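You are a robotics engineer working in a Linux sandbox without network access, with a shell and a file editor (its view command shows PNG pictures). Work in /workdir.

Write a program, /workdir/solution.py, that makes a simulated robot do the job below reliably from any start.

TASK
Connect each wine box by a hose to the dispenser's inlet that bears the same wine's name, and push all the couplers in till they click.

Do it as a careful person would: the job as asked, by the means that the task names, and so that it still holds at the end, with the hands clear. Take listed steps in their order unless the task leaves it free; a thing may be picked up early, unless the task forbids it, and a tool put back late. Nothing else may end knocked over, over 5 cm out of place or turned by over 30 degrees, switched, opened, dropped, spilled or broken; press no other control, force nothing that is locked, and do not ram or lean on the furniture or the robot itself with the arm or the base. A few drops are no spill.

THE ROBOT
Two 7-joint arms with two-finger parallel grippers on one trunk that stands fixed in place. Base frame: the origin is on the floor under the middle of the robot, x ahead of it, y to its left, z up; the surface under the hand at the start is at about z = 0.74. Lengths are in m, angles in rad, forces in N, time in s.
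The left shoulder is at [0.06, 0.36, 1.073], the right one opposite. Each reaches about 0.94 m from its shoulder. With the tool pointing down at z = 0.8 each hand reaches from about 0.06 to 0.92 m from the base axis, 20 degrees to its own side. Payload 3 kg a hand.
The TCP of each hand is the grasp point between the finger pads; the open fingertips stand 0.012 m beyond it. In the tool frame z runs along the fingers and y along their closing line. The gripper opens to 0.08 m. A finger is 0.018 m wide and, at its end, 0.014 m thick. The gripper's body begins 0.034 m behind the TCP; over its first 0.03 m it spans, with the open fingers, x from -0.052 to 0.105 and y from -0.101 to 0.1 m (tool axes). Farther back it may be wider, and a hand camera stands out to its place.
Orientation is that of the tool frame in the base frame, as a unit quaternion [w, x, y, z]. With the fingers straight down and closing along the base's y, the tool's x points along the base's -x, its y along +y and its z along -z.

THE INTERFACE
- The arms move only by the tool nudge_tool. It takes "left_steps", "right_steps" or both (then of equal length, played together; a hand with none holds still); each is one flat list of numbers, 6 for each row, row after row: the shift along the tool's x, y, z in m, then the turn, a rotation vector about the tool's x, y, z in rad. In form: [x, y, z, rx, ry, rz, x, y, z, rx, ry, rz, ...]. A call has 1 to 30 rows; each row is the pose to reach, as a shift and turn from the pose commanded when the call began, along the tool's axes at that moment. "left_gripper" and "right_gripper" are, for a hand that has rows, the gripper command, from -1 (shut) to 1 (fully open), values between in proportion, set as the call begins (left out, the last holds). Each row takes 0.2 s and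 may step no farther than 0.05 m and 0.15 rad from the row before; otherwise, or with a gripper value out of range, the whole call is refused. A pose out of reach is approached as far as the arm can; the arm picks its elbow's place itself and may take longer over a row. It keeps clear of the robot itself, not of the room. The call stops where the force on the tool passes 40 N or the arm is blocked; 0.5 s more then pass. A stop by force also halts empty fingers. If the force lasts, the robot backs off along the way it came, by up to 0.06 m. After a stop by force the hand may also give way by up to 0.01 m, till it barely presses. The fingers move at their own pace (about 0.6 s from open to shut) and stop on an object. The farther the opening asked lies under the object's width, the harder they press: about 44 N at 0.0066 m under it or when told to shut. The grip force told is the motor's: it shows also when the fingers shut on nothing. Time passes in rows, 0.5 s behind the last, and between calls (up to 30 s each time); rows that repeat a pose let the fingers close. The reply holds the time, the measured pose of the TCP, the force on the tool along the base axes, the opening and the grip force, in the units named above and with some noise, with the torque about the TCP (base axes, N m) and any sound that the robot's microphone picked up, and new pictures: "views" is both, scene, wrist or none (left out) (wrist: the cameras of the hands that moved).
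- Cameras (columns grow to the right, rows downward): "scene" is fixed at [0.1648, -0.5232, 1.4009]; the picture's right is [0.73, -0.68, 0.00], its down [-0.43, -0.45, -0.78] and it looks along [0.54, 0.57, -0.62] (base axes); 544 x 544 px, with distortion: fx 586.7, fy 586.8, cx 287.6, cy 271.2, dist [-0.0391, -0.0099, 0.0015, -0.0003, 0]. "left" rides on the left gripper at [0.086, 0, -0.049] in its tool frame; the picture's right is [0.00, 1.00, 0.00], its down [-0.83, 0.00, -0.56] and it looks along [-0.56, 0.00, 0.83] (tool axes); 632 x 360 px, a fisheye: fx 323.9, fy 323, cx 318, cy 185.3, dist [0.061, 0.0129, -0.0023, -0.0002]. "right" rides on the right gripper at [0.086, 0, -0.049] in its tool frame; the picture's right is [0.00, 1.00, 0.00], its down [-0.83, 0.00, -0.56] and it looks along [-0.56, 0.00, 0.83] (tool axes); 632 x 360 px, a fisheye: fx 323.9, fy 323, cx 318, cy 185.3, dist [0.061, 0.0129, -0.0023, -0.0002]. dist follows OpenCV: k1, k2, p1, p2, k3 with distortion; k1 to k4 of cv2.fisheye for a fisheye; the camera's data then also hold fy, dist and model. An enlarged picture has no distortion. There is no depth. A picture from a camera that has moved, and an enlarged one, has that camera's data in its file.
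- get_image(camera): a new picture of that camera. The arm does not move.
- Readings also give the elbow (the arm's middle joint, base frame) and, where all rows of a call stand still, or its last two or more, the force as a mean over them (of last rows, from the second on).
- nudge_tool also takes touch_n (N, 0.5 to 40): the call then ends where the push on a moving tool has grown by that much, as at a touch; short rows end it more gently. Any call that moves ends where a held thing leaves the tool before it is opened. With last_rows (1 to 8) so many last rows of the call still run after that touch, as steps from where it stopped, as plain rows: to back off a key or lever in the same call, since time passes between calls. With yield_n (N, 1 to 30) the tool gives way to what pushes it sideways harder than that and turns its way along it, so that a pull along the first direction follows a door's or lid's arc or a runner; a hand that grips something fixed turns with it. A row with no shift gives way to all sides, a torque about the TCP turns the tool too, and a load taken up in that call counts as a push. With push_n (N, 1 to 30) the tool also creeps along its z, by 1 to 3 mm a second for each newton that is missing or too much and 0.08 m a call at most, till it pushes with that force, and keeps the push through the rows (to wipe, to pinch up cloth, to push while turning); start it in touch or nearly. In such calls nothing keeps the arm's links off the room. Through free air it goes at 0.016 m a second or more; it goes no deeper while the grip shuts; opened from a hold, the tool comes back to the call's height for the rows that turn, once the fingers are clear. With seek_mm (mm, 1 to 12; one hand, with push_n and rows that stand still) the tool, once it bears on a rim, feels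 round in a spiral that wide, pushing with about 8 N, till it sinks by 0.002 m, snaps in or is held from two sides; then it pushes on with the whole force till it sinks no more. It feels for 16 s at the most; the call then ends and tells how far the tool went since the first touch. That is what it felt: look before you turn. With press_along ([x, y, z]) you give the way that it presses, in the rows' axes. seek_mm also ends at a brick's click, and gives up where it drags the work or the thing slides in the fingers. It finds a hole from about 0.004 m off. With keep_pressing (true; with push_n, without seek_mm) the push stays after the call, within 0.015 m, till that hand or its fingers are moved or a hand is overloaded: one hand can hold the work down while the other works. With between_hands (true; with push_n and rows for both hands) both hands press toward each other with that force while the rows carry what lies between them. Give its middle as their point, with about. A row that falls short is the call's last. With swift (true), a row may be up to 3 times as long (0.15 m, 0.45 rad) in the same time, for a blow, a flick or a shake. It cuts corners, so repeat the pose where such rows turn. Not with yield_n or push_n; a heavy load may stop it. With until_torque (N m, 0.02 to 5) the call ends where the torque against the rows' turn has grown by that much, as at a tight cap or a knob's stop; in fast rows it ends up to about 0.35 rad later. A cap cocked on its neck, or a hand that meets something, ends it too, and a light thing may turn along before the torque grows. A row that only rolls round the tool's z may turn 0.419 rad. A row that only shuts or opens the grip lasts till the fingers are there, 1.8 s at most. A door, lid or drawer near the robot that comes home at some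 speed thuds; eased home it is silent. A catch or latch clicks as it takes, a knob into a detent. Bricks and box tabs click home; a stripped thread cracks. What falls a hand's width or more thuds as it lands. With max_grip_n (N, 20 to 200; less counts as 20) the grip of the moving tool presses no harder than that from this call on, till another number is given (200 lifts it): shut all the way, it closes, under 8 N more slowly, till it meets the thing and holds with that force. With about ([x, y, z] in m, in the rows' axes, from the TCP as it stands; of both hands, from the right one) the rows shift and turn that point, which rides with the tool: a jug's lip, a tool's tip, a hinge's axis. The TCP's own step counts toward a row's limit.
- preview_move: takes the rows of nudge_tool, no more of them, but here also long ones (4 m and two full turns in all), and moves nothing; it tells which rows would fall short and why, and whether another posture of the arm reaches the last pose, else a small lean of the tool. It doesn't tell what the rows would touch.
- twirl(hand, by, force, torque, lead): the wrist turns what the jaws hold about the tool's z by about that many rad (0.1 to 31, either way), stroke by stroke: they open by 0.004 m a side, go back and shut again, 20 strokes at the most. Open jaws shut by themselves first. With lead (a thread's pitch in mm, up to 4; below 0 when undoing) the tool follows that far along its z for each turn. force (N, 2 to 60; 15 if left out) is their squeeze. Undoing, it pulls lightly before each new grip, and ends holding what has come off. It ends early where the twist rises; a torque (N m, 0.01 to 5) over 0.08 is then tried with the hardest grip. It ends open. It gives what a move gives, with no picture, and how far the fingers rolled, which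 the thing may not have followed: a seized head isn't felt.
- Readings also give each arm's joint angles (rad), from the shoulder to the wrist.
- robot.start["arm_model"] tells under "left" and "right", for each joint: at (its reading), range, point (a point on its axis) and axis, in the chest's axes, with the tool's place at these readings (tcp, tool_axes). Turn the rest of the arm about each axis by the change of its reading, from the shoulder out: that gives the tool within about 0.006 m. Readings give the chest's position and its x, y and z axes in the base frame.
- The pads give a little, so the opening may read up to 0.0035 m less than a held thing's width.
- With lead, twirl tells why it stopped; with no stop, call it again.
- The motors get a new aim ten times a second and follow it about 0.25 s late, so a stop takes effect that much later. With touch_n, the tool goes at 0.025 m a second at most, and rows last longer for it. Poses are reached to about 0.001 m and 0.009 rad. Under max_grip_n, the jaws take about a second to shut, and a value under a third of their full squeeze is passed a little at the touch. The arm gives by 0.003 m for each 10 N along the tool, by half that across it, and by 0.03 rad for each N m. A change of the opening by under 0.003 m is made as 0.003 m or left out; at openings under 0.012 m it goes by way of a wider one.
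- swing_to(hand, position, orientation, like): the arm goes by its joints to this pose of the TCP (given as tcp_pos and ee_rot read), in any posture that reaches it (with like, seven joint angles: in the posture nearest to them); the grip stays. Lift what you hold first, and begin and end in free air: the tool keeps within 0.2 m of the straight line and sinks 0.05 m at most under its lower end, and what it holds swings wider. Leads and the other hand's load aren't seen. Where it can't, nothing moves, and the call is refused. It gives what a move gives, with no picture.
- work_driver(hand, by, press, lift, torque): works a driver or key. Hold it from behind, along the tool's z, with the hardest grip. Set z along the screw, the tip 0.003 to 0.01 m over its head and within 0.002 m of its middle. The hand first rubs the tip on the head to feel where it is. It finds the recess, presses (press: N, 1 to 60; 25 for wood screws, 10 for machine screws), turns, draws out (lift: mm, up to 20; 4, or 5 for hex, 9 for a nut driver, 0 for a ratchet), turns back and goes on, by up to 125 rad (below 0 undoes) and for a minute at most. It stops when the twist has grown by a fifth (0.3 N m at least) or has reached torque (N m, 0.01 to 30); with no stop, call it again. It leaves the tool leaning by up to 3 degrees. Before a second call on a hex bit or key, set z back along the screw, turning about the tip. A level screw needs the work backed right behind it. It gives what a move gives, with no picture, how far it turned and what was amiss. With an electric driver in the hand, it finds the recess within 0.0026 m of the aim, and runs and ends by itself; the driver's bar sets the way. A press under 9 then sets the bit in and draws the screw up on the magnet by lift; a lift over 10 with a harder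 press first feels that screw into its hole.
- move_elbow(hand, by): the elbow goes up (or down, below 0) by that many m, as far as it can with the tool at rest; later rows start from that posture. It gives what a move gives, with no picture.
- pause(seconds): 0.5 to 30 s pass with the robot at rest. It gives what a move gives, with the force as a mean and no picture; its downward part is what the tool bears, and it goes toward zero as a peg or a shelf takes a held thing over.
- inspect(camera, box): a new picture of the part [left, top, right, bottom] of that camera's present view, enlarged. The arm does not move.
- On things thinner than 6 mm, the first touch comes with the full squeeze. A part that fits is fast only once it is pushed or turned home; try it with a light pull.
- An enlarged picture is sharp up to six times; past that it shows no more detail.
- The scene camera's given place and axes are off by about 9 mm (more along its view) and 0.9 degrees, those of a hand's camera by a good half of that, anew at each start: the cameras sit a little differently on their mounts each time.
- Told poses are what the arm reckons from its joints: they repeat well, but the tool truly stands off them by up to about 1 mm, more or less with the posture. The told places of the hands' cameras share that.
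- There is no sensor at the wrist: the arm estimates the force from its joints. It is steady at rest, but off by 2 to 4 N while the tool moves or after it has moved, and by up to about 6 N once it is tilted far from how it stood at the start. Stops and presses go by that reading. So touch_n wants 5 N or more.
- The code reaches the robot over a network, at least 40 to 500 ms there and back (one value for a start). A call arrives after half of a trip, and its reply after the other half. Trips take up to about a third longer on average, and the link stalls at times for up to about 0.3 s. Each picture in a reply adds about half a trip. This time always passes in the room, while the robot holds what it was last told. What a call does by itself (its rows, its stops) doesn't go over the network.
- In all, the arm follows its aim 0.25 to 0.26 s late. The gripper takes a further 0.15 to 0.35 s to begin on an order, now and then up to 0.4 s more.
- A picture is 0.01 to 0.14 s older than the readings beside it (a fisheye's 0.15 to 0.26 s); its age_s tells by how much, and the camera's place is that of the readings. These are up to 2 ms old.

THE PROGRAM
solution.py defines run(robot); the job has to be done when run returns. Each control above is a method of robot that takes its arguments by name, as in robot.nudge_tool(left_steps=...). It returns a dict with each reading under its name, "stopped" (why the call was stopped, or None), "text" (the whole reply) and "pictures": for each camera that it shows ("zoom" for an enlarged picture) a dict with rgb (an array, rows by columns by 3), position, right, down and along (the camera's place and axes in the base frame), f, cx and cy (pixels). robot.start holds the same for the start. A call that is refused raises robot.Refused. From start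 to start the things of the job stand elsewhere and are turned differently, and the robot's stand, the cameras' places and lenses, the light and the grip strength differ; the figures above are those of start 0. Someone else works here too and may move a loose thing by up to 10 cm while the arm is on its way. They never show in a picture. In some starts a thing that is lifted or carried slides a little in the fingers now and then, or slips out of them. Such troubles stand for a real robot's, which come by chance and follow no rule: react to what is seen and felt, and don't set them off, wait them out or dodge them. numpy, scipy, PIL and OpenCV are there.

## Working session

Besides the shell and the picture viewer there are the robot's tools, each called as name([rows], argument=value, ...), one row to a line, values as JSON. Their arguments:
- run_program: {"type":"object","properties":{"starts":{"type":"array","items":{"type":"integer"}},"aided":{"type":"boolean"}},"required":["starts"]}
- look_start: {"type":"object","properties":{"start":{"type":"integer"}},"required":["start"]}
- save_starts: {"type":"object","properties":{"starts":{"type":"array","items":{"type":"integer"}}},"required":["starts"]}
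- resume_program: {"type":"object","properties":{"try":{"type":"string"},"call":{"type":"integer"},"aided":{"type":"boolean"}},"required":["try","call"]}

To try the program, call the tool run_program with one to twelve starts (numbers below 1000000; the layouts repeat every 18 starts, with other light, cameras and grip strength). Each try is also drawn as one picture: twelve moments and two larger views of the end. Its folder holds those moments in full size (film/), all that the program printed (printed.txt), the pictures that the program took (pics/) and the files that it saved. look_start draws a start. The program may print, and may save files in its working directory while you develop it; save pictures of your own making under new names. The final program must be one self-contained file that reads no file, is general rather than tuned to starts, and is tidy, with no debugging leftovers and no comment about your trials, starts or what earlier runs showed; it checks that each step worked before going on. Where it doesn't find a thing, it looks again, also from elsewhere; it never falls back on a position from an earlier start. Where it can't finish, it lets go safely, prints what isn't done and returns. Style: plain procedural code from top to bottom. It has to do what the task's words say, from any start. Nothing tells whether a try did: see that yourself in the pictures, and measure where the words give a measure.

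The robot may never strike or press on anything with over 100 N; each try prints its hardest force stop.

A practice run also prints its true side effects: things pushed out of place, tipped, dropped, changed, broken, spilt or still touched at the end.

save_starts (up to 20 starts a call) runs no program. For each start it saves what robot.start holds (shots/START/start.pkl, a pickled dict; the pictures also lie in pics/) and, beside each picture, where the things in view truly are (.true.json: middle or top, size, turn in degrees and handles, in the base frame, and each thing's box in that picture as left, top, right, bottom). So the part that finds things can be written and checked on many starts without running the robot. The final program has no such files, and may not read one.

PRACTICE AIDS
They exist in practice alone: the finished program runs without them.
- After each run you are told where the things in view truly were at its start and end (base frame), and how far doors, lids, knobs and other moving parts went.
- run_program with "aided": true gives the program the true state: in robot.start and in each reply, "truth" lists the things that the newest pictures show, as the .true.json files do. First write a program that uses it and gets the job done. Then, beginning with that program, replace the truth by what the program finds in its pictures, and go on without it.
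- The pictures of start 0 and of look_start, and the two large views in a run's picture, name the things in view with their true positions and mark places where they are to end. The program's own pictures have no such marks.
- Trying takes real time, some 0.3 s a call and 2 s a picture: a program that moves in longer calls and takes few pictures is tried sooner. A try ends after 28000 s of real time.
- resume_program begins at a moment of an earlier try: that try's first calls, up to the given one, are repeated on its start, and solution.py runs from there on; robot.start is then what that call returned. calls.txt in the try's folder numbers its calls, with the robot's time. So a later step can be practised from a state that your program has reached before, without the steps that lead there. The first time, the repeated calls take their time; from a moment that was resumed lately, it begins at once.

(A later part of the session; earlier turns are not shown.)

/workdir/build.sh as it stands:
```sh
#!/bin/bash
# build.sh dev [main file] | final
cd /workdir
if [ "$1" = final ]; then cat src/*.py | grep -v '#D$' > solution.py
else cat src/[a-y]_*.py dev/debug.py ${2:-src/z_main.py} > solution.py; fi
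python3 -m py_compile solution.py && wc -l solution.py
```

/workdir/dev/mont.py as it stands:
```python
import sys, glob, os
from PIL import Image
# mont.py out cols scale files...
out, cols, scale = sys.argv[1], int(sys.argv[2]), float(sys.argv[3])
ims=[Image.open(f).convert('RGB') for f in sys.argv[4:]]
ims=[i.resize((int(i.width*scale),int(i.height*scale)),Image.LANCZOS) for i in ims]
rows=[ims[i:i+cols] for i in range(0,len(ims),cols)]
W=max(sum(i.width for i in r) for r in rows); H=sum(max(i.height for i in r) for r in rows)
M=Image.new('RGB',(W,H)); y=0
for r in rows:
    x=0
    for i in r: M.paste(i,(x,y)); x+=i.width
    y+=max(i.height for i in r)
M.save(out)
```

```bash
cd /workdir && ls runs/049_start264115/pics | grep png | tr '\n' ' ' && echo && cut -c1-150 runs/049_start264115/calls.txt | sed -n 120,206p
```

```text
000_left.png 000_right.png 000_scene.png 002_left.png 003_right.png 005_left.png 006_right.png 009_left.png 010_right.png 017_left.png 018_right.png 020_left.png 021_right.png 045_left.png 046_right.png 049_right.png 058_zoom.png 067_left.png 075_left.png 077_left.png 080_left.png 088_zoom.png 093_zoom.png 094_right.png 095_zoom.png 109_zoom.png 110_left.png 111_zoom.png 123_left.png 124_right.png 127_left.png 134_zoom.png 142_right.png 149_right.png 151_right.png 153_right.png 155_right.png 157_right.png 159_right.png 167_zoom.png 172_zoom.png 173_left.png 174_zoom.png 186_zoom.png 187_right.png 188_zoom.png 199_left.png 200_right.png 202_left.png 203_right.png 205_right.png 213_zoom.png 220_left.png 226_left.png 228_left.png 230_left.png 238_zoom.png 242_zoom.png 243_left.png 244_zoom.png 256_zoom.png 257_right.png 258_zoom.png 270_left.png 271_right.png 273_left.png 274_right.png 277_left.png 278_right.png 280_left.png 281_right.png 284_left.png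 285_right.png 287_left.png 289_right.png 292_left.png 293_right.png 295_left.png 296_right.png 299_left.png 300_right.png 302_left.png 303_right.png 306_left.png 307_right.png 309_left.png 310_right.png 313_left.png 314_right.png 316_left.png 317_right.png 320_left.png 321_right.png 
120 370.3 s nudge_tool
121 370.4 s get_image
122 372.2 s nudge_tool
123 372.3 s get_image
124 374.3 s nudge_tool
125 374.4 s get_image
126 376.4 s nudge_tool
127 376.5 s get_image
128 378.6 s nudge_tool
129 378.6 s get_image
130 382.8 s nudge_tool
131 382.9 s get_image
132 384.7 s nudge_tool
133 390.2 s nudge_tool
134 392.2 s nudge_tool
135 393.6 s nudge_tool
136 394.9 s nudge_tool
137 397.4 s nudge_tool
138 397.6 s inspect
139 401.4 s nudge_tool
140 424.3 s nudge_tool
141 426.0 s nudge_tool
142 426.1 s inspect
143 428.0 s get_image
144 428.2 s inspect
145 430.1 s nudge_tool
146 433.0 s nudge_tool
147 436.0 s nudge_tool
148 437.6 s nudge_tool
149 438.8 s nudge_tool
150 439.8 s nudge_tool
151 442.6 s nudge_tool
152 452.9 s nudge_tool
153 465.6 s nudge_tool
154 467.1 s nudge_tool
155 467.2 s inspect
156 469.2 s get_image
157 469.4 s inspect
158 471.3 s nudge_tool
159 474.1 s nudge_tool
160 477.0 s nudge_tool
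161 478.7 s nudge_tool
162 479.9 s nudge_tool
163 481.0 s nudge_tool
164 482.8 s nudge_tool
165 484.9 s nudge_tool
166 487.1 s nudge_tool
167 487.2 s get_image
168 487.3 s get_image
169 491.0 s nudge_tool
170 491.1 s get_image
171 491.2 s get_image
172 496.9 s nudge_tool
173 497.0 s get_image
174 498.7 s nudge_tool
175 504.4 s nudge_tool
176 506.4 s nudge_tool
177 507.8 s nudge_tool
178 508.6 s nudge_tool
179 510.4 s nudge_tool
180 510.5 s inspect
181 513.9 s nudge_tool
182 516.1 s nudge_tool
183 519.0 s nudge_tool
184 522.8 s nudge_tool
185 552.5 s nudge_tool
186 552.6 s get_image
187 554.5 s nudge_tool
188 557.0 s nudge_tool
189 560.2 s nudge_tool
190 570.7 s nudge_tool
191 573.8 s nudge_tool
192 573.9 s get_image
193 575.7 s nudge_tool
194 575.8 s get_image
195 579.5 s nudge_tool
196 579.6 s get_image
197 581.2 s nudge_tool
198 587.0 s nudge_tool
199 588.8 s nudge_tool
200 590.4 s nudge_tool
201 591.7 s nudge_tool
202 593.5 s nudge_tool
203 593.6 s inspect
204 597.5 s nudge_tool
205 605.8 s nudge_tool
206 607.5 s nudge_tool
```

```bash
cd /workdir && P=runs/049_start264115/pics; python3 dev/mont.py v/m.png 2 1 $P/123_left.png $P/124_right.png $P/199_left.png $P/200_right.png $P/202_left.png $P/203_right.png
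```

```text
(no output)
```

View /workdir/v/m.png

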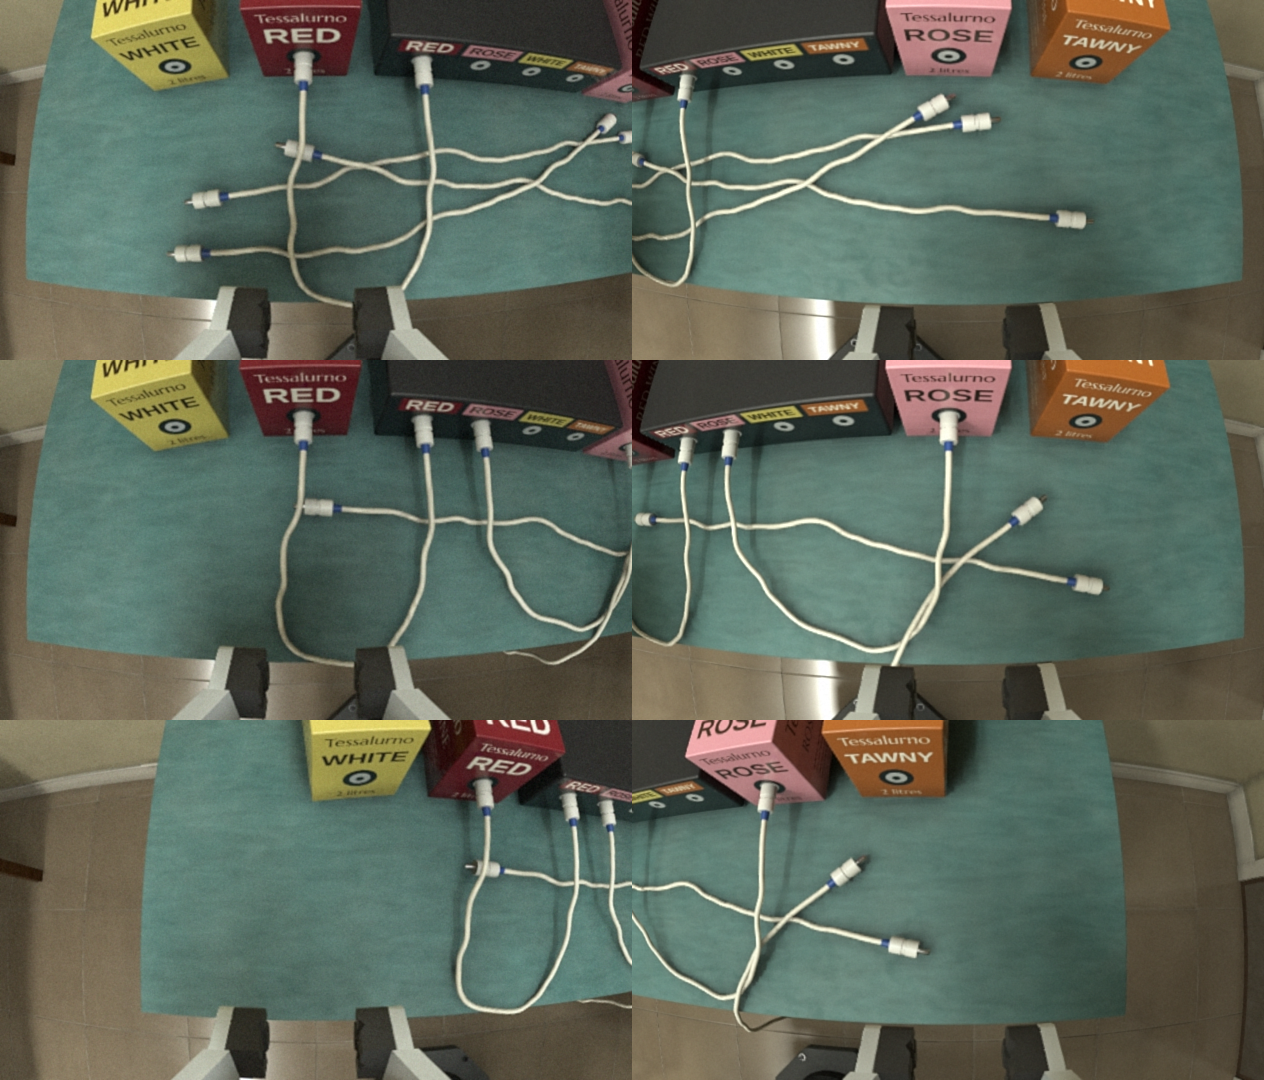

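```bash
cd /workdir && P=runs/049_start264115/pics; python3 dev/mont.py v/m.png 3 0.75 $P/127_left.png $P/142_right.png $P/149_right.png $P/151_right.png $P/155_right.png $P/157_right.png $P/159_right.png $P/173_left.png $P/187_right.png $P/205_right.png $P/220_left.png $P/226_left.png; ls runs/049_start264115/film
```

```text
00_0s.png
01_35s.png
02_57s.png
03_87s.png
04_105s.png
05_166s.png
06_225s.png
07_292s.png
08_370s.png
09_477s.png
10_587s.png
11_724s.png
```

View /workdir/v/m.png

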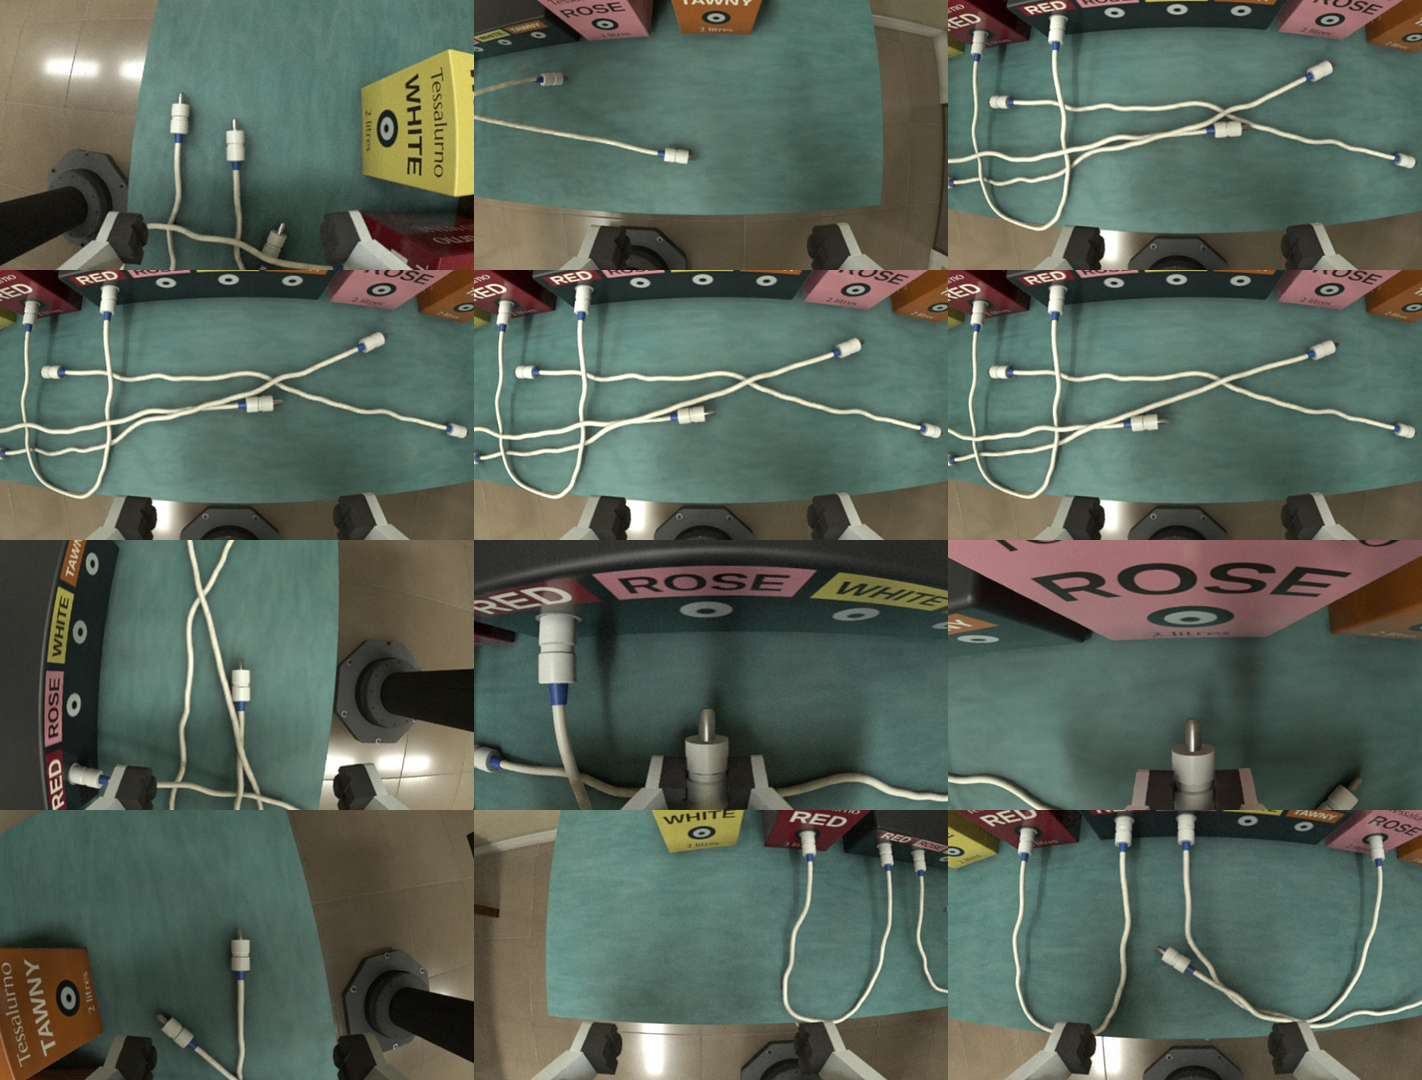

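```bash
cd /workdir && P=runs/049_start264115/pics; python3 - <<'E'
from PIL import Image
P='runs/049_start264115/pics/'
a=Image.open(P+'123_left.png').crop((150,110,470,310)).resize((800,500),Image.LANCZOS)
b=Image.open(P+'149_right.png').crop((0,100,420,310)).resize((1000,500),Image.LANCZOS)
c=Image.open(P+'159_right.png').crop((180,120,420,360)).resize((500,500),Image.LANCZOS)
d=Image.open(P+'200_right.png').crop((150,120,500,330)).resize((833,500),Image.LANCZOS)
M=Image.new('RGB',(1800,1000)); M.paste(a,(0,0)); M.paste(b,(800,0)); M.paste(c,(0,500)); M.paste(d,(500,500)); M.save('v/m.png')
E
```

```text
(no output)
```

View /workdir/v/m.png

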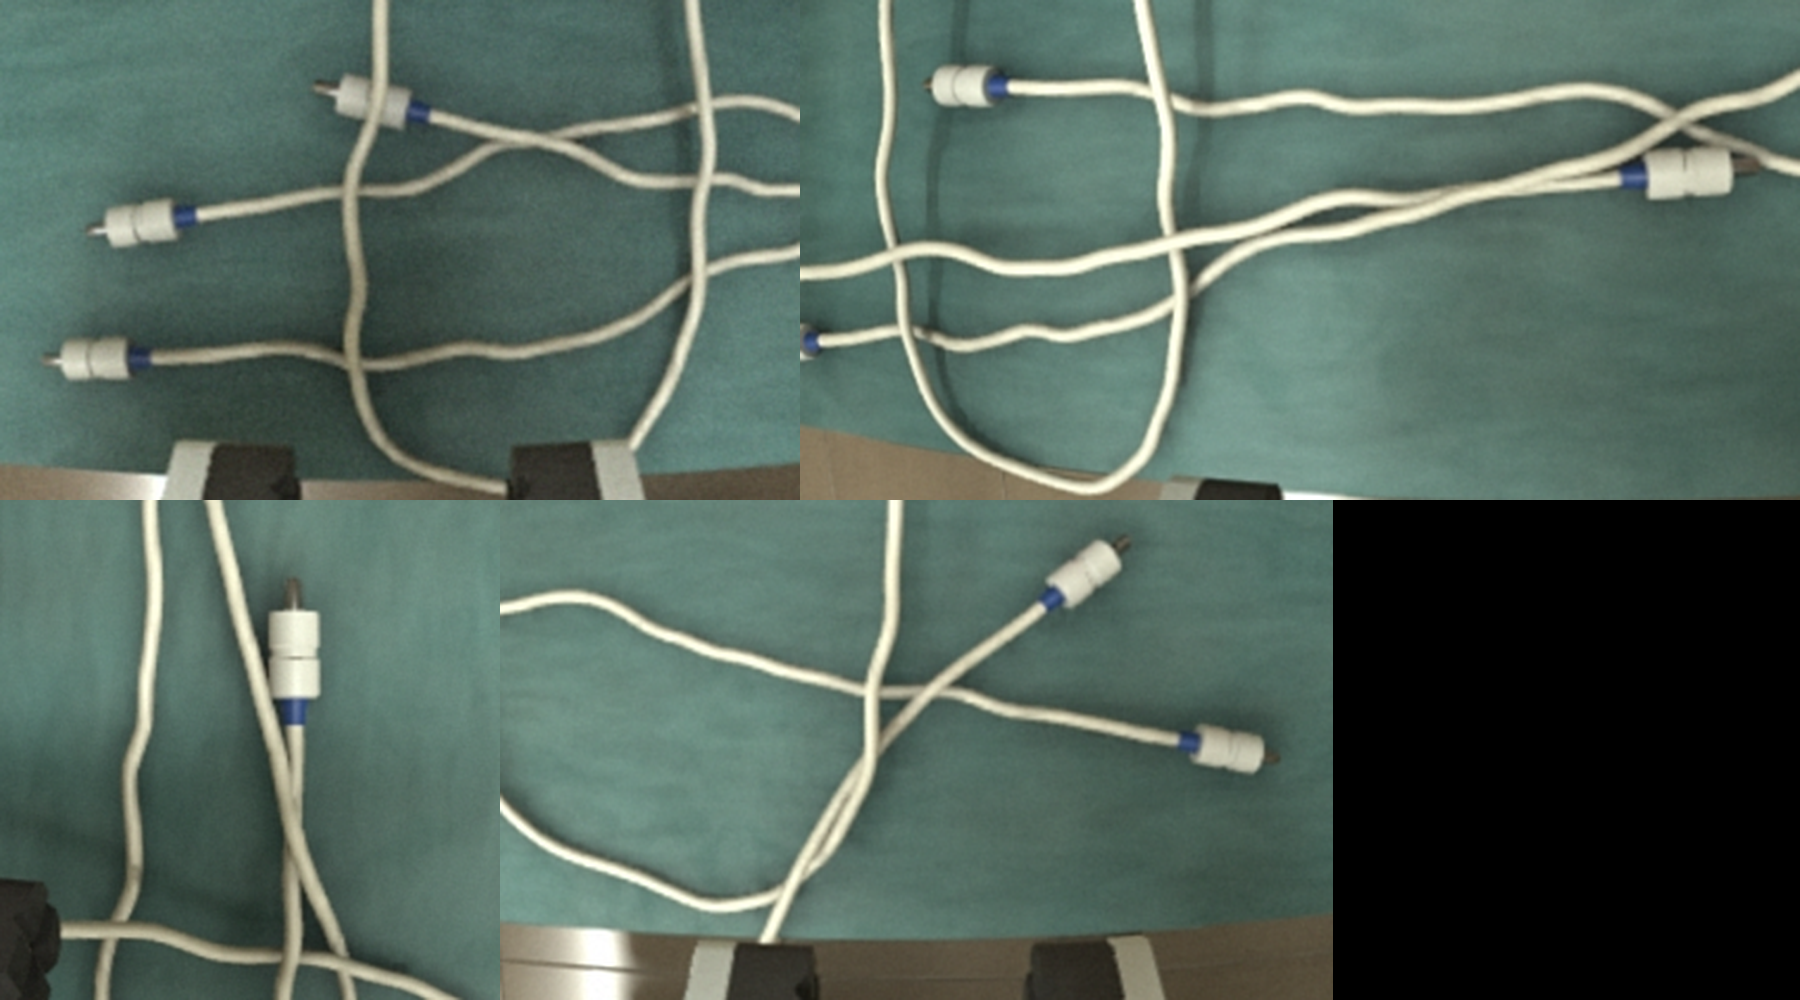

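```bash
cd /workdir && cat src/a_head.py && cat src/d_couplers.py && cat dev/replay.py && cat dev/debug.py && cat log.sh brief.sh
```

```text
"""Connect each wine box to the dispenser's inlet of the same wine.

The hand cameras are calibrated on the sockets, and boxes and inlets are paired by their names.
The boxes are eased back against the rail, which then takes the push.  For each hose, one hand
takes a coupler, lifts it till the hose hangs free of the others, lays the hose out on top of them
and draws it along until its far end shows itself by following.  The other hand takes that end,
and each coupler is lined up by sight and pushed in till it clicks.

Lengths are in m and angles in degrees.  A hand's stance is [x, y, z, yaw, lean, roll].
"""
import contextlib
import itertools

import cv2
import numpy as np
from scipy import ndimage
from scipy.optimize import least_squares, linear_sum_assignment, minimize
from scipy.spatial.transform import Rotation

SIDE = {"left": 1, "right": -1}
OTHER = {"left": "right", "right": "left"}
UP = np.array([0.0, 0.0, 1.0])
SHOULDER = np.array([0.06, 0.36, 1.073])
ELBOW_OUT = [-1.3, 0.9, 1.5, 2.43, -1.85, 0.9, -1.7]  # joint angles that keep the wrist well bent

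# Sizes of the things.
TABLE = 0.74
SOCKET_Z = TABLE + 0.05
RING_RADIUS = 0.01105
BOX_DEPTH, BOX_WIDTH, BOX_HEIGHT = 0.17, 0.10, 0.135
DISPENSER_HEIGHT = 0.095
BODY_RADIUS, BODY_LENGTH = 0.009, 0.03
PIN_RADIUS, PIN_LENGTH = 0.0034, 0.013
HOSE_SPAN = 0.575  # between the middles of the two couplers of a straight hose
WINES = 4

# A coupler is held with the fingers leaning forward, the TCP behind and above its body's middle.
LEAN, GRIP_BACK, GRIP_RISE = 35, 0.0045, 0.0075
NOMINAL_GRIP = np.array([0.0223, 0, 0.0248]), np.array([0.819, 0, 0.574])  # the pin's tip and way in the tool's axes

# Heights of the TCP: over the boxes, and with a hose in tow.
HIGH, LOW = TABLE + 0.165, TABLE + 0.085


# ---------------------------------------------------------------- couplers

def tints(view):
    """How much paler, bluer and warmer than the table top each pixel is."""
    red, green, blue = np.moveaxis(np.log(view["rgb"] + 8), -1, 0)
    image = np.dstack([red, blue - green, red - green])
    x, y = np.meshgrid(np.arange(0.55, 0.75, 0.005), np.arange(-0.5, 0.5, 0.005))
    values, inside = sample(view, np.stack([x, y, np.full_like(x, TABLE)], -1), image)
    return image - np.median(values[inside] if inside.any() else image.reshape(-1, 3), 0)


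def on_table(poses, ahead, left):
    """Points at a lying coupler's height, ahead and to the left of poses [x, y, yaw]."""
    poses = np.asarray(poses, float)[..., None, :]
    points = ahead[..., None] * heading(poses[..., 2]) + left[..., None] * heading(poses[..., 2] + 90)
    return points + poses * [1, 1, 0] + (TABLE + BODY_RADIUS) * UP


def coupler_score(view, image, poses):
    """How much these poses look like a pale body on darker ground, how full it is, and how blue its collar."""
    def tint(ahead, left):
        grid = np.meshgrid(ahead, left)
        values, inside = sample(view, on_table(poses, grid[0].ravel() / 1000, grid[1].ravel() / 1000), image)
        return (values * inside.all(-1)[..., None, None]).reshape(-1, len(left), len(ahead), 3).mean(2)

    along = np.linspace(-13, 13, 7)
    lines, flanks = tint(along, [-7, -4, 4, 7])[..., 0], tint(along, [-11, 11])[..., 0]
    ends = tint([-13, 13], [-6, 0, 6])[..., 0].mean(1) - tint([-17.5, 17.5], [-6, 6])[..., 0].mean(1)
    collar = tint([-22, -19], [-2, 2])[..., 1].mean(1)
    return 2 * (lines.mean(1) - flanks.mean(1)) + ends + collar, lines.min(1) - flanks.min(1), collar


def find_couplers(view):
    """Poses [x, y, yaw] of the bodies of the couplers in one picture; the pin points along yaw."""
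    image = tints(view)
    x, y = np.meshgrid(np.arange(0.46, 0.88, 0.002), np.arange(-0.72, 0.72, 0.002), indexing="ij")
    values, inside = sample(view, np.stack([x, y, np.full_like(x, TABLE + BODY_RADIUS)], -1), image)
    blue = ndimage.gaussian_filter(values[..., 1] * inside, 1)
    steps = np.array(list(itertools.product(range(-2, 3), repeat=3)))
    fits = []
    for i, j in np.argwhere((blue > 0.15) & (blue == ndimage.maximum_filter(blue, 7))):
        yaws = np.arange(-180, 180, 6.0)
        poses = np.column_stack([[x[i, j], y[i, j]] + 0.02 * heading(yaws)[:, :2], yaws])
        for size in (2, 2, 1, 0.5, 0):
            score, fullness, collar = coupler_score(view, image, poses)
            best = score.argmax()
            poses = poses[best] + size * steps * [0.0007, 0.0007, 2]
        if score[best] > 1.5 and fullness[best] > 0.45 and collar[best] > 0.25:
            fits.append((score[best], poses[0]))
    found = []
    for _, pose in sorted(fits, key=lambda fit: -fit[0]):
        if all(apart(pose, other) > 0.015 for other in found):
            found.append(pose)
    return found


def apart(one, other):
    """The level distance between two places or poses."""
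    return np.hypot(one[0] - other[0], one[1] - other[1])


def held_outline():
    """Edges of a held coupler as its hand's camera sees them: ahead of its front, to the left and up."""
    def arc(ahead, radius, first, last):
        turn = np.radians(np.linspace(first, last, 16))
        along = np.linspace(*np.broadcast_to(ahead, 2), 16)
        return np.column_stack([along, radius * np.sin(turn), radius * np.cos(turn)])

    rim = [arc(0, BODY_RADIUS, *span) for span in ((-80, 0), (0, 80), (95, 150), (-150, -95))]
    flanks = [arc((-0.001, -0.008), BODY_RADIUS, turn, turn) for turn in (-84.7, 84.7)]
    pin = [arc(PIN_LENGTH, 0.0024, -60, 60)] + [arc((0.004, 0.01), PIN_RADIUS, turn, turn) for turn in (-88, 88)]
    groove = [arc(ahead, BODY_RADIUS, -50, 50) for ahead in (-0.012, -0.017)]
    return np.array(rim + flanks + pin + groove)


def fit_held(view, place, axes):
    """The held coupler's tip and direction in the tool's axes, and how well that fits the picture."""
    level = hand_axes(0, LEAN, 0).T
    outline = held_outline()

    def seat(offsets):
        turn = Rotation.from_euler("yz", offsets[..., 3:] * [-1, 1], degrees=True).as_matrix()
        middle = (offsets[..., :3] / 1000 + [GRIP_BACK, 0, -GRIP_RISE]) @ level.T
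        return middle + BODY_LENGTH / 2 * (level @ turn)[..., 0], level @ turn

    def misfit(offsets, image, step, thin=1):
        front, frame = seat(offsets)
        curves = front[..., None, None, :] + np.einsum("...ij,cnj->...cni", frame, outline[:, ::thin])
        change = contrast(view, place + curves @ axes.T, image, step)
        return -(change / (change + 15)).mean((-1, -2))

    soft, sharp = (cv2.GaussianBlur(view["rgb"], (0, 0), blur) for blur in (3, 1))
    fits = []
    for pitch, heights in itertools.product(range(-16, 17, 4), np.array_split(np.arange(-6, 9.1, 1.5), 3)):
        grid = np.array(list(itertools.product(np.arange(-9, 15, 0.5), (-0.6, 0, 0.6), heights, [pitch], (-3, 0, 3))))
        fits.append(descend(misfit, grid[misfit(grid, soft, 3, 3).argmin()], [0.3, 0.3, 1, 1.5, 1], soft, 3))
    best = sorted(fits, key=lambda fit: misfit(fit, sharp, 1))[:3]
    refined = [descend(misfit, fit, [0.1, 0.1, 0.3, 0.5, 0.3], sharp, 1) for fit in best]
    offsets = min(refined, key=lambda fit: misfit(fit, sharp, 1))
    front, frame = seat(offsets)
    return front + PIN_LENGTH * frame[:, 0], frame[:, 0], -misfit(offsets, sharp, 1)
import sys, json, glob, os, numpy as np, importlib.util
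from PIL import Image
np.set_printoptions(precision=4, suppress=True, linewidth=160)
def load(p, n='S'):
    s = importlib.util.spec_from_file_location(n, p); m = importlib.util.module_from_spec(s); s.loader.exec_module(m); return m
def pic(path):
    d = json.load(open(path[:-4] + '.json')); d['rgb'] = np.array(Image.open(path).convert('RGB')); return d
def first(S, run):
    files = sorted(f for f in glob.glob(run + '/pics/*.png') if 'scene' not in f)[:12]
    views = [S.make_view(pic(f), 'left' if 'left' in f else 'right', np.zeros(6)) for f in files]
    world = dict(mount={h: np.zeros(6) for h in S.SIDE})
    S.calibrate(world, views); world['sockets'] = S.locate_sockets(views[8:], 2)
    return world, views
def tool_of(picture, hand, start):
    """the tool's pose behind a picture, from how the told camera sits in the start"""
    from scipy.spatial.transform import Rotation
    w, x, y, z = start[hand + '_ee_rot']; R0 = Rotation.from_quat([x, y, z, w]).as_matrix(); p0 = np.array(start[hand + '_tcp_pos'])
    c = start['pictures'][hand]; A0 = np.array([c[k] for k in ('right', 'down', 'along')])
    rel, off = A0 @ R0, R0.T @ (np.array(c['position']) - p0)
    A = np.array([picture[k] for k in ('right', 'down', 'along')])
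    R = Rotation.from_matrix(A.T @ rel).as_matrix()
    return np.array(picture['position']) - R @ off, R


import pickle
np.set_printoptions(precision=3, suppress=True, linewidth=200)
DEBUG = {"calls": 0, "n": 0, "clock": 0, "log": open("log.txt", "w")}
def fmt(a):
    if isinstance(a, (float, np.floating)): return "%.3f" % a if abs(a) < 1 else "%.1f" % a
    if isinstance(a, np.ndarray) and a.ndim == 1: return "[" + " ".join(fmt(float(v)) for v in a) + "]"
    if isinstance(a, list): return "[" + " ".join(fmt(v) for v in a) + "]"
    if isinstance(a, tuple): return "(" + " ".join(fmt(v) for v in a) + ")"
    return str(a)
def say(*a):
    print("%5.0f" % DEBUG["clock"], *[fmt(v) for v in a], file=DEBUG["log"], flush=True)
def keep(name, *things):
    DEBUG["n"] += 1
    things = [dict(t, rgb=t["rgb"].astype(np.uint8)) if isinstance(t, dict) and "rgb" in t else t for t in things]
    pickle.dump(things, open("%s%03d.pkl" % (name, DEBUG["n"]), "wb"))
def trace(world, rows, options, reply):
    DEBUG["clock"] = reply["clock"]
    heard = [l for l in reply["text"].splitlines() if l.startswith("heard")]
    short = [l[38:] for l in reply["text"].splitlines() if "short" in l]
    if reply["stopped"] or heard or short:
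        say("   !", *rows, [stance(world, h) for h in rows], (reply["stopped"] or "")[:70], heard, [l[:110] for l in short])
#!/bin/bash
# log.sh run start [all]: the log without the routine lines
f=/workdir/runs/$1_start$2/log.txt
sed -E 's/stopped in row.*hand\): the force on the tool changed.*/touch/; s/np.float64//g; s/\{.push_n.: 28, .yield_n.: 3\} //; s/ 35.0 0.000\]/]/' $f | { if [ -n "$3" ]; then cat; else grep -vE "\[\[0.7[4-7][0-9] [-0-9.]+ 0.(79|80)[0-9] .*touch$|heard: snap\] \[\]|look down|swing|elbow|^ *[0-9]+ (plug|socket|landed|slid -[3-9]|ease|shut gently 0.01[67]|shut 0.01[67])|moved \[\] length|way \[-?0\.[0-9]+ -?0\.[0-9]+\] match 0.[56].*gap 16|push short -1[34].*snap$"; fi; } | cut -c1-${W:-135}
#!/bin/bash
# brief.sh run start: only the unusual lines
./log.sh $1 $2 | grep -vE "offers|hangs True|grip .*match 0.[4-7]|push short -1[3-9].*snap$|cost 0\.[0-9]+ twist|\(0\.[0-9]+ 0\)" | cut -c1-${W:-125}
```

```bash
cd /workdir && ./build.sh dev
```

```text
1323 solution.py
```

run_program(starts=[264115])

```text
start 264115: the program ran to its end; ended at 852 s after 311 calls; force stops 0; side effects: none; picture: runs/050_start264115/film.png
truly, at the start (base frame, m): wine hose middle [0.563, -0.006, 0.744]; hose coupler middle [0.565, 0.291, 0.749], turned 0.0 degrees; hose coupler middle [0.561, -0.302, 0.749], turned 0.0 degrees; wine hose middle [0.634, 0.071, 0.746]; hose coupler middle [0.584, 0.36, 0.749], turned 4.0 degrees; hose coupler middle [0.749, -0.2, 0.749], turned 24.0 degrees; wine hose middle [0.653, -0.055, 0.745]; hose coupler middle [0.699, 0.237, 0.749], turned -25.0 degrees; hose coupler middle [0.624, -0.35, 0.749], turned -6.0 degrees; wine hose middle [0.692, 0.047, 0.744]; hose coupler middle [0.645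, 0.34, 0.749], turned 8.0 degrees; hose coupler middle [0.731, -0.247, 0.749], turned 8.0 degrees; rose wine box middle [0.858, -0.217, 0.807], turned -91.0 degrees; tawny wine box middle [0.86, -0.363, 0.807], turned -91.0 degrees
truly, at the end (base frame, m): wine hose middle [0.626, 0.179, 0.762]; hose coupler middle [0.777, 0.231, 0.79], turned -89.0 degrees; hose coupler middle [0.776, 0.104, 0.79], turned 95.0 degrees; wine hose middle [0.658, 0.164, 0.773]; hose coupler middle [0.773, 0.371, 0.79], turned -84.0 degrees; hose coupler middle [0.776, -0.035, 0.79], turned 90.0 degrees; wine hose middle [0.633, -0.233, 0.764]; hose coupler middle [0.776, -0.105, 0.79], turned -87.0 degrees; hose coupler middle [0.777, -0.363, 0.79], turned 89.0 degrees; wine hose middle [0.632, -0.096, 0.762]; hose coupler middle [0.776, 0.035, 0.79], turned -87.0 degrees; hose coupler middle [0.777, -0.216, 0.79], turned 91.0 degrees; rose wine box middle [0.875, -0.217, 0.807], turned -91.0 degrees; red wine box middle [0.876, 0.231, 0.807], turned -90.0 degrees; tawny wine box middle [0.875, -0.364, 0.807], turned -91.0 degrees; white wine box middle [0.871, 0.382, 0.807], turned -84.0 degrees
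Done: every box is connected to its inlet, and each coupler has clicked.
```

```bash
cd /workdir && cp dev/solution_048.py solution.py && W=170 ./log.sh 050 264115 && ls runs/050_start264115/pics | grep png | tr '\n' ' '
```

```text
   73 === pair [0.234 0.104]
   73 offers [(-23.0 r [56 -30]) (-22.8 l [65 34]) (-19.7 l [56 29]) (-19.3 r [62 -35]) (-18.9 l [70 24]) (-17.5 l [58 36]) (-16.5 r [73 -25]) (-14.4 r [75 -20])]
   80 grasp right [0.560 -0.297 0.756 -91.0] gap 0.027 cost 0.270 twist 0.000 pull 0
  139 hangs True [-0.138 0.649 1.3 1.2 -2.0 1.0 -1.8] spot 0.605 -0.020
  164 drawn to [0.620 -0.614] moved [[0.606 -0.038 85.0]] length [0.576] (0.270 0) [0.800 2.4 1.2]
  168 grasp left [0.605 -0.042 0.756 83.0] gap 0.027 cost 0.270 twist 0.000 pull 0
  273 slid -1.6 [-0.100 0.900 -0.100] roll 0
  287 push short -17.4 [-1.0 34.0 -0.643] [-26.8 1.9 1.5] heard: snap
  295 === pair [0.034 -0.217]
  295 offers [(-23.0 l [65 34]) (-21.2 r [62 -35]) (-19.5 l [58 36]) (-16.8 l [70 24]) (-16.2 r [73 -25]) (-15.5 r [75 -20])]
  303 grasp left [0.646 0.334 0.756 98.0] gap 0.027 cost 0.270 twist 0.000 pull 0
  360 hangs True [-0.136 0.590 1.2 1.2 -1.9 0.963 -1.8] spot 0.625 -0.090
  385 drawn to [0.620 0.505] moved [[0.634 -0.069 -74.0]] length [0.575] (1.1 0) [0.400 0.100 0.000]
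  388 grasp right [0.630 -0.065 0.756 -73.0] gap 0.027 cost 1.1 twist 0.000 pull 0
  402 grip right tip [30.5 -1.6 -7.9] way [-0.951 -0.051] match 0.485 free 16.3 gap 16.4
  491 === pair [-0.106 -0.362]
  491 offers [(-23.0 r [62 -33]) (-19.6 l [69 25]) (-17.3 l [58 37]) (-14.3 r [73 -19])]
  498 grasp right [0.619 -0.328 0.756 -103.0] gap 0.027 cost 0.270 twist 0.000 pull 0
  555 hangs True [-0.147 0.623 1.3 1.2 -2.0 0.995 -1.8] spot 0.635 0.140
  578 drawn to [0.620 -0.430] moved [[0.629 0.143 78.0]] length [0.573] (0.270 0) [0.400 0.500 -0.700]
  582 grasp left [0.625 0.139 0.756 76.0] gap 0.027 cost 0.295 twist 0.000 pull 0
  596 grip left tip [30.6 -0.265 -8.8] way [-0.377 -10.8] match 0.658 free 16.8 gap 17.2
  613 grip left tip [29.8 -0.394 -10.1] way [0.010 -13.9] match 0.591 free 16.4 gap 17.0
  620 slid -0.633 [-0.400 1.0 -0.500] roll -6
  623 grip left tip [30.7 -0.078 -8.4] way [0.062 -10.5] match 0.654 free 16.9 gap 17.0
  686 === pair [0.371 -0.036]
  686 offers [(-24.7 l [58 37]) (-21.5 r [71 -20])]
  692 grasp left [0.584 0.365 0.756 92.0] gap 0.027 cost 0.270 twist 0.000 pull 0
  748 hangs True [-0.171 0.651 1.3 1.2 -2.0 1.0 -1.8] spot 0.625 -0.050
  771 drawn to [0.620 0.520] moved [[0.632 -0.043 -63.0]] length [0.564] (0.270 0) [0.900 0.900 -0.600]
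  775 grasp right [0.629 -0.039 0.756 -65.0] gap 0.027 cost 0.270 twist 0.000 pull 0
  789 grip right tip [31.8 -1.4 -9.0] way [-0.596 -6.0] match 0.524 free 17.9 gap 16.6
  803 grip right tip [31.5 -1.1 -8.8] way [-0.434 -5.9] match 0.630 free 17.6 gap 16.6
000_left.png 000_right.png 000_scene.png 002_left.png 003_right.png 005_left.png 006_right.png 009_left.png 010_right.png 017_left.png 018_right.png 020_left.png 021_right.png 045_left.png 046_right.png 049_right.png 058_zoom.png 067_left.png 068_scene.png 076_left.png 078_left.png 080_left.png 083_left.png 091_zoom.png 096_zoom.png 097_right.png 098_zoom.png 112_zoom.png 113_left.png 114_zoom.png 119_zoom.png 120_left.png 121_zoom.png 132_left.png 133_right.png 136_left.png 143_zoom.png 151_right.png 152_scene.png 159_right.png 161_right.png 163_right.png 165_right.png 173_zoom.png 178_zoom.png 179_left.png 180_zoom.png 192_zoom.png 193_right.png 194_zoom.png 206_left.png 207_right.png 209_right.png 217_zoom.png 224_left.png 225_scene.png 231_left.png 233_left.png 235_left.png 243_zoom.png 247_zoom.png 248_left.png 249_zoom.png 255_zoom.png 256_left.png 257_zoom.png 269_zoom.png 270_right.png 271_zoom.png 283_left.png 284_right.png 286_left.png 294_zoom.png 301_right.png 302_scene.png 308_right.png 310_right.png 312_right.png 320_zoom.png 324_zoom.png 325_right.png 326_zoom.png 337_zoom.png 338_left.png 340_zoom.png 351_left.png 352_right.png 
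```

```bash
cd /workdir && cut -c1-150 runs/049_start264115/calls.txt | sed -n 98,122p; ls dev; cat src/e_motion.py
```

```text
98 284.8 s nudge_tool
99 284.9 s get_image
100 285.1 s get_image
101 292.4 s nudge_tool
102 292.5 s get_image
103 294.2 s nudge_tool
104 300.0 s nudge_tool
105 301.8 s nudge_tool
106 303.6 s nudge_tool
107 304.8 s nudge_tool
108 306.6 s nudge_tool
109 306.7 s inspect
110 310.0 s nudge_tool
111 312.2 s nudge_tool
112 316.2 s nudge_tool
113 320.0 s nudge_tool
114 349.3 s nudge_tool
115 349.4 s get_image
116 351.3 s nudge_tool
117 353.9 s nudge_tool
118 357.1 s nudge_tool
119 367.5 s nudge_tool
120 370.3 s nudge_tool
121 370.4 s get_image
122 372.2 s nudge_tool
at.py
base.py
data.py
debug.py
e1.py
e10.py
e11.py
e12.py
e13.py
e2.py
e3.py
e4.py
e5.py
e6.py
e7.py
e8.py
e9.py
ed.py
faults.py
faults2.py
g1.py
g2.py
g3.py
kin.py
mkexp.py
mkresume.py
mont.py
pics.py
replay.py
resume.py
solution_046.py
solution_048.py
solution_before_tidy.py
src_026
src_030
src_033
src_037
src_039
src_041
src_042
src_045
src_047
sweep.py
t.py
t10.py
t2.py
t3.py
t4.py
t5.py
t6.py
t7.py
t8.py
t9.py
x1.py
z1.py
z2.py
z3.py
zooms.py


# ---------------------------------------------------------------- moving and looking

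def hand_axes(yaw, lean, roll):
    """Tool axes with the camera side toward yaw, the fingers leaning that way, rolled about that heading."""
    angles = np.stack(np.broadcast_arrays(yaw, roll, np.negative(lean)), -1)
    return Rotation.from_euler("ZXY", angles, degrees=True).as_matrix() @ np.diag([1.0, -1.0, -1.0])


def stance_of(hand, place, axes):
    yaw, roll, lean = Rotation.from_matrix(axes @ np.diag([1.0, -1.0, -1.0])).as_euler("ZXY", degrees=True)
    return np.array([*place, wrap(yaw - 90 * SIDE[hand]) + 90 * SIDE[hand], -lean, roll])


def tool(world, hand):
    w, x, y, z = world["now"][hand + "_ee_rot"]
    return np.array(world["now"][hand + "_tcp_pos"], float), Rotation.from_quat([x, y, z, w]).as_matrix()


def stance(world, hand):
    return stance_of(hand, *tool(world, hand))


def nudge(world, rows, **options):
    """Play rows ({hand: rows}) and keep the readings and what was heard."""
    steps = {hand + "_steps": [float(v) for v in np.ravel(own)] for hand, own in rows.items()}
    holding = [hand for hand in SIDE if holds(world, hand)]
    reply = world["robot"].nudge_tool(**steps, **options)
    world["now"] = {**world["now"], **reply}
    world["held_at"].update({hand: tool(world, hand)[0] for hand in holding})
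    world["heard"] += " ".join(line for line in reply["text"].splitlines() if line.startswith("heard"))
    trace(world, rows, options, reply)  #D
    return reply


def move(world, goals, step=0.04, turn=7, still=0, **options):
    """Go straight to these stances ({hand: stance}); tell whether nothing stopped the way."""
    starts = {hand: stance(world, hand) for hand in goals}
    ways = {hand: np.asarray(goals[hand]) - starts[hand] for hand in goals}
    count = int(max(max(np.linalg.norm(way[:3]) / step, np.abs(way[3:]).sum() / turn) for way in ways.values())) + 1
    shares = np.r_[np.arange(1, count + 1) / count, np.ones(still)]
    for part in np.array_split(shares, (len(shares) - 1) // 30 + 1):
        rows = {}
        for hand in goals:
            place, axes = tool(world, hand)
            path = starts[hand] + np.outer(part, ways[hand])
            turns = Rotation.from_matrix(axes.T @ hand_axes(*path[:, 3:].T)).as_rotvec()
            rows[hand] = np.hstack([(path[:, :3] - place) @ axes, turns])
        if nudge(world, rows, **options)["stopped"]:
            return False
        aims = {hand: (starts[hand] + part[-1] * ways[hand])[:3] for hand in goals}
        if any(np.linalg.norm(tool(world, hand)[0] - aims[hand]) > 0.012 for hand in goals):
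            return False
    return True


def shift(world, hand, by, **options):
    return move(world, {hand: stance(world, hand) + [*by, 0, 0, 0]}, **options)


def rise(world, hand, height):
    """Go straight up to this height, unless the hand is there already."""
    place, _ = tool(world, hand)
    return place[2] > height - 0.003 or shift(world, hand, (height - place[2]) * UP)


def at_level(goal, height):
    return np.r_[goal[:2], height, goal[3:]]


def bend_wrist(world, hand):
    """Lower the elbow outward before the wrist gets so straight that it would flip over."""
    joints = world["now"][hand + "_joint angles"]
    if 0 < joints[5] < 0.4 and joints[4] < -1:
        world["now"] = {**world["now"], **world["robot"].move_elbow(hand=hand, by=-0.04)}
        say("elbow", hand, np.array(joints), np.array(world["now"][hand + "_joint angles"]))  #D


def reset_posture(world, hand):
    """Swing an empty arm that stands high in free air to its best posture, with the hand ending where it is."""
    now = world["now"]
    if now[hand + "_joint angles"][5] < 0.55 and now[hand + "_tcp_pos"][2] > HIGH + 0.06:
        pose = {"position": list(now[hand + "_tcp_pos"]), "orientation": list(now[hand + "_ee_rot"])}
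        with contextlib.suppress(world["robot"].Refused):
            world["now"] = {**now, **world["robot"].swing_to(hand=hand, like=ELBOW_OUT, **pose)}
        say("swing", hand, np.array(now[hand + "_joint angles"]), np.array(world["now"][hand + "_joint angles"]))  #D


def hover(world, goals, **options):
    """Take empty hands to these stances by a way that leads over the boxes; an idle hand makes room."""
    for hand, goal in list(goals.items()):
        idle = OTHER[hand]
        crowding = 0.47 - SIDE[hand] * (goal[1] - tool(world, idle)[0][1])
        if idle not in goals and not holds(world, idle) and crowding > 0:
            now = stance(world, idle)
            goals[idle] = np.r_[now[0], now[1] + SIDE[idle] * crowding, max(now[2], HIGH), now[3:]]
    for hand in goals:
        rise(world, hand, HIGH)
        bend_wrist(world, hand)
    return move(world, goals, **options)


def set_fingers(world, hand, gap, **options):
    nudge(world, {hand: np.zeros(6)}, **{hand + "_gripper": gap / 0.04 - 1}, **options)


def finger_gap(world, hand):
    return world["now"][hand + "_finger_gap"]


def holds(world, hand):
    return finger_gap(world, hand) > 0.003 and world["now"][hand + "_grasp_force"] > 8


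def look(world, hand):
    picture = world["robot"].get_image(camera=hand)["pictures"][hand]
    return make_view(picture, hand, world["mount"][hand])


def look_closer(world, view, point, half):
    """An enlarged picture round this point, from the camera that took the view."""
    height, width = view["rgb"].shape[:2]
    u, v = np.clip(project(view, point), half, [width - half, height - half]).astype(int).tolist()
    reply = world["robot"].inspect(camera=view["hand"], box=[u - half, v - half, u + half, v + half])
    return make_view(reply["pictures"]["zoom"], view["hand"], world["mount"][view["hand"]])


def mirrored(hand, x, y, z, yaw, lean):
    return np.array([x, SIDE[hand] * y, z, SIDE[hand] * yaw, lean, 0])
```

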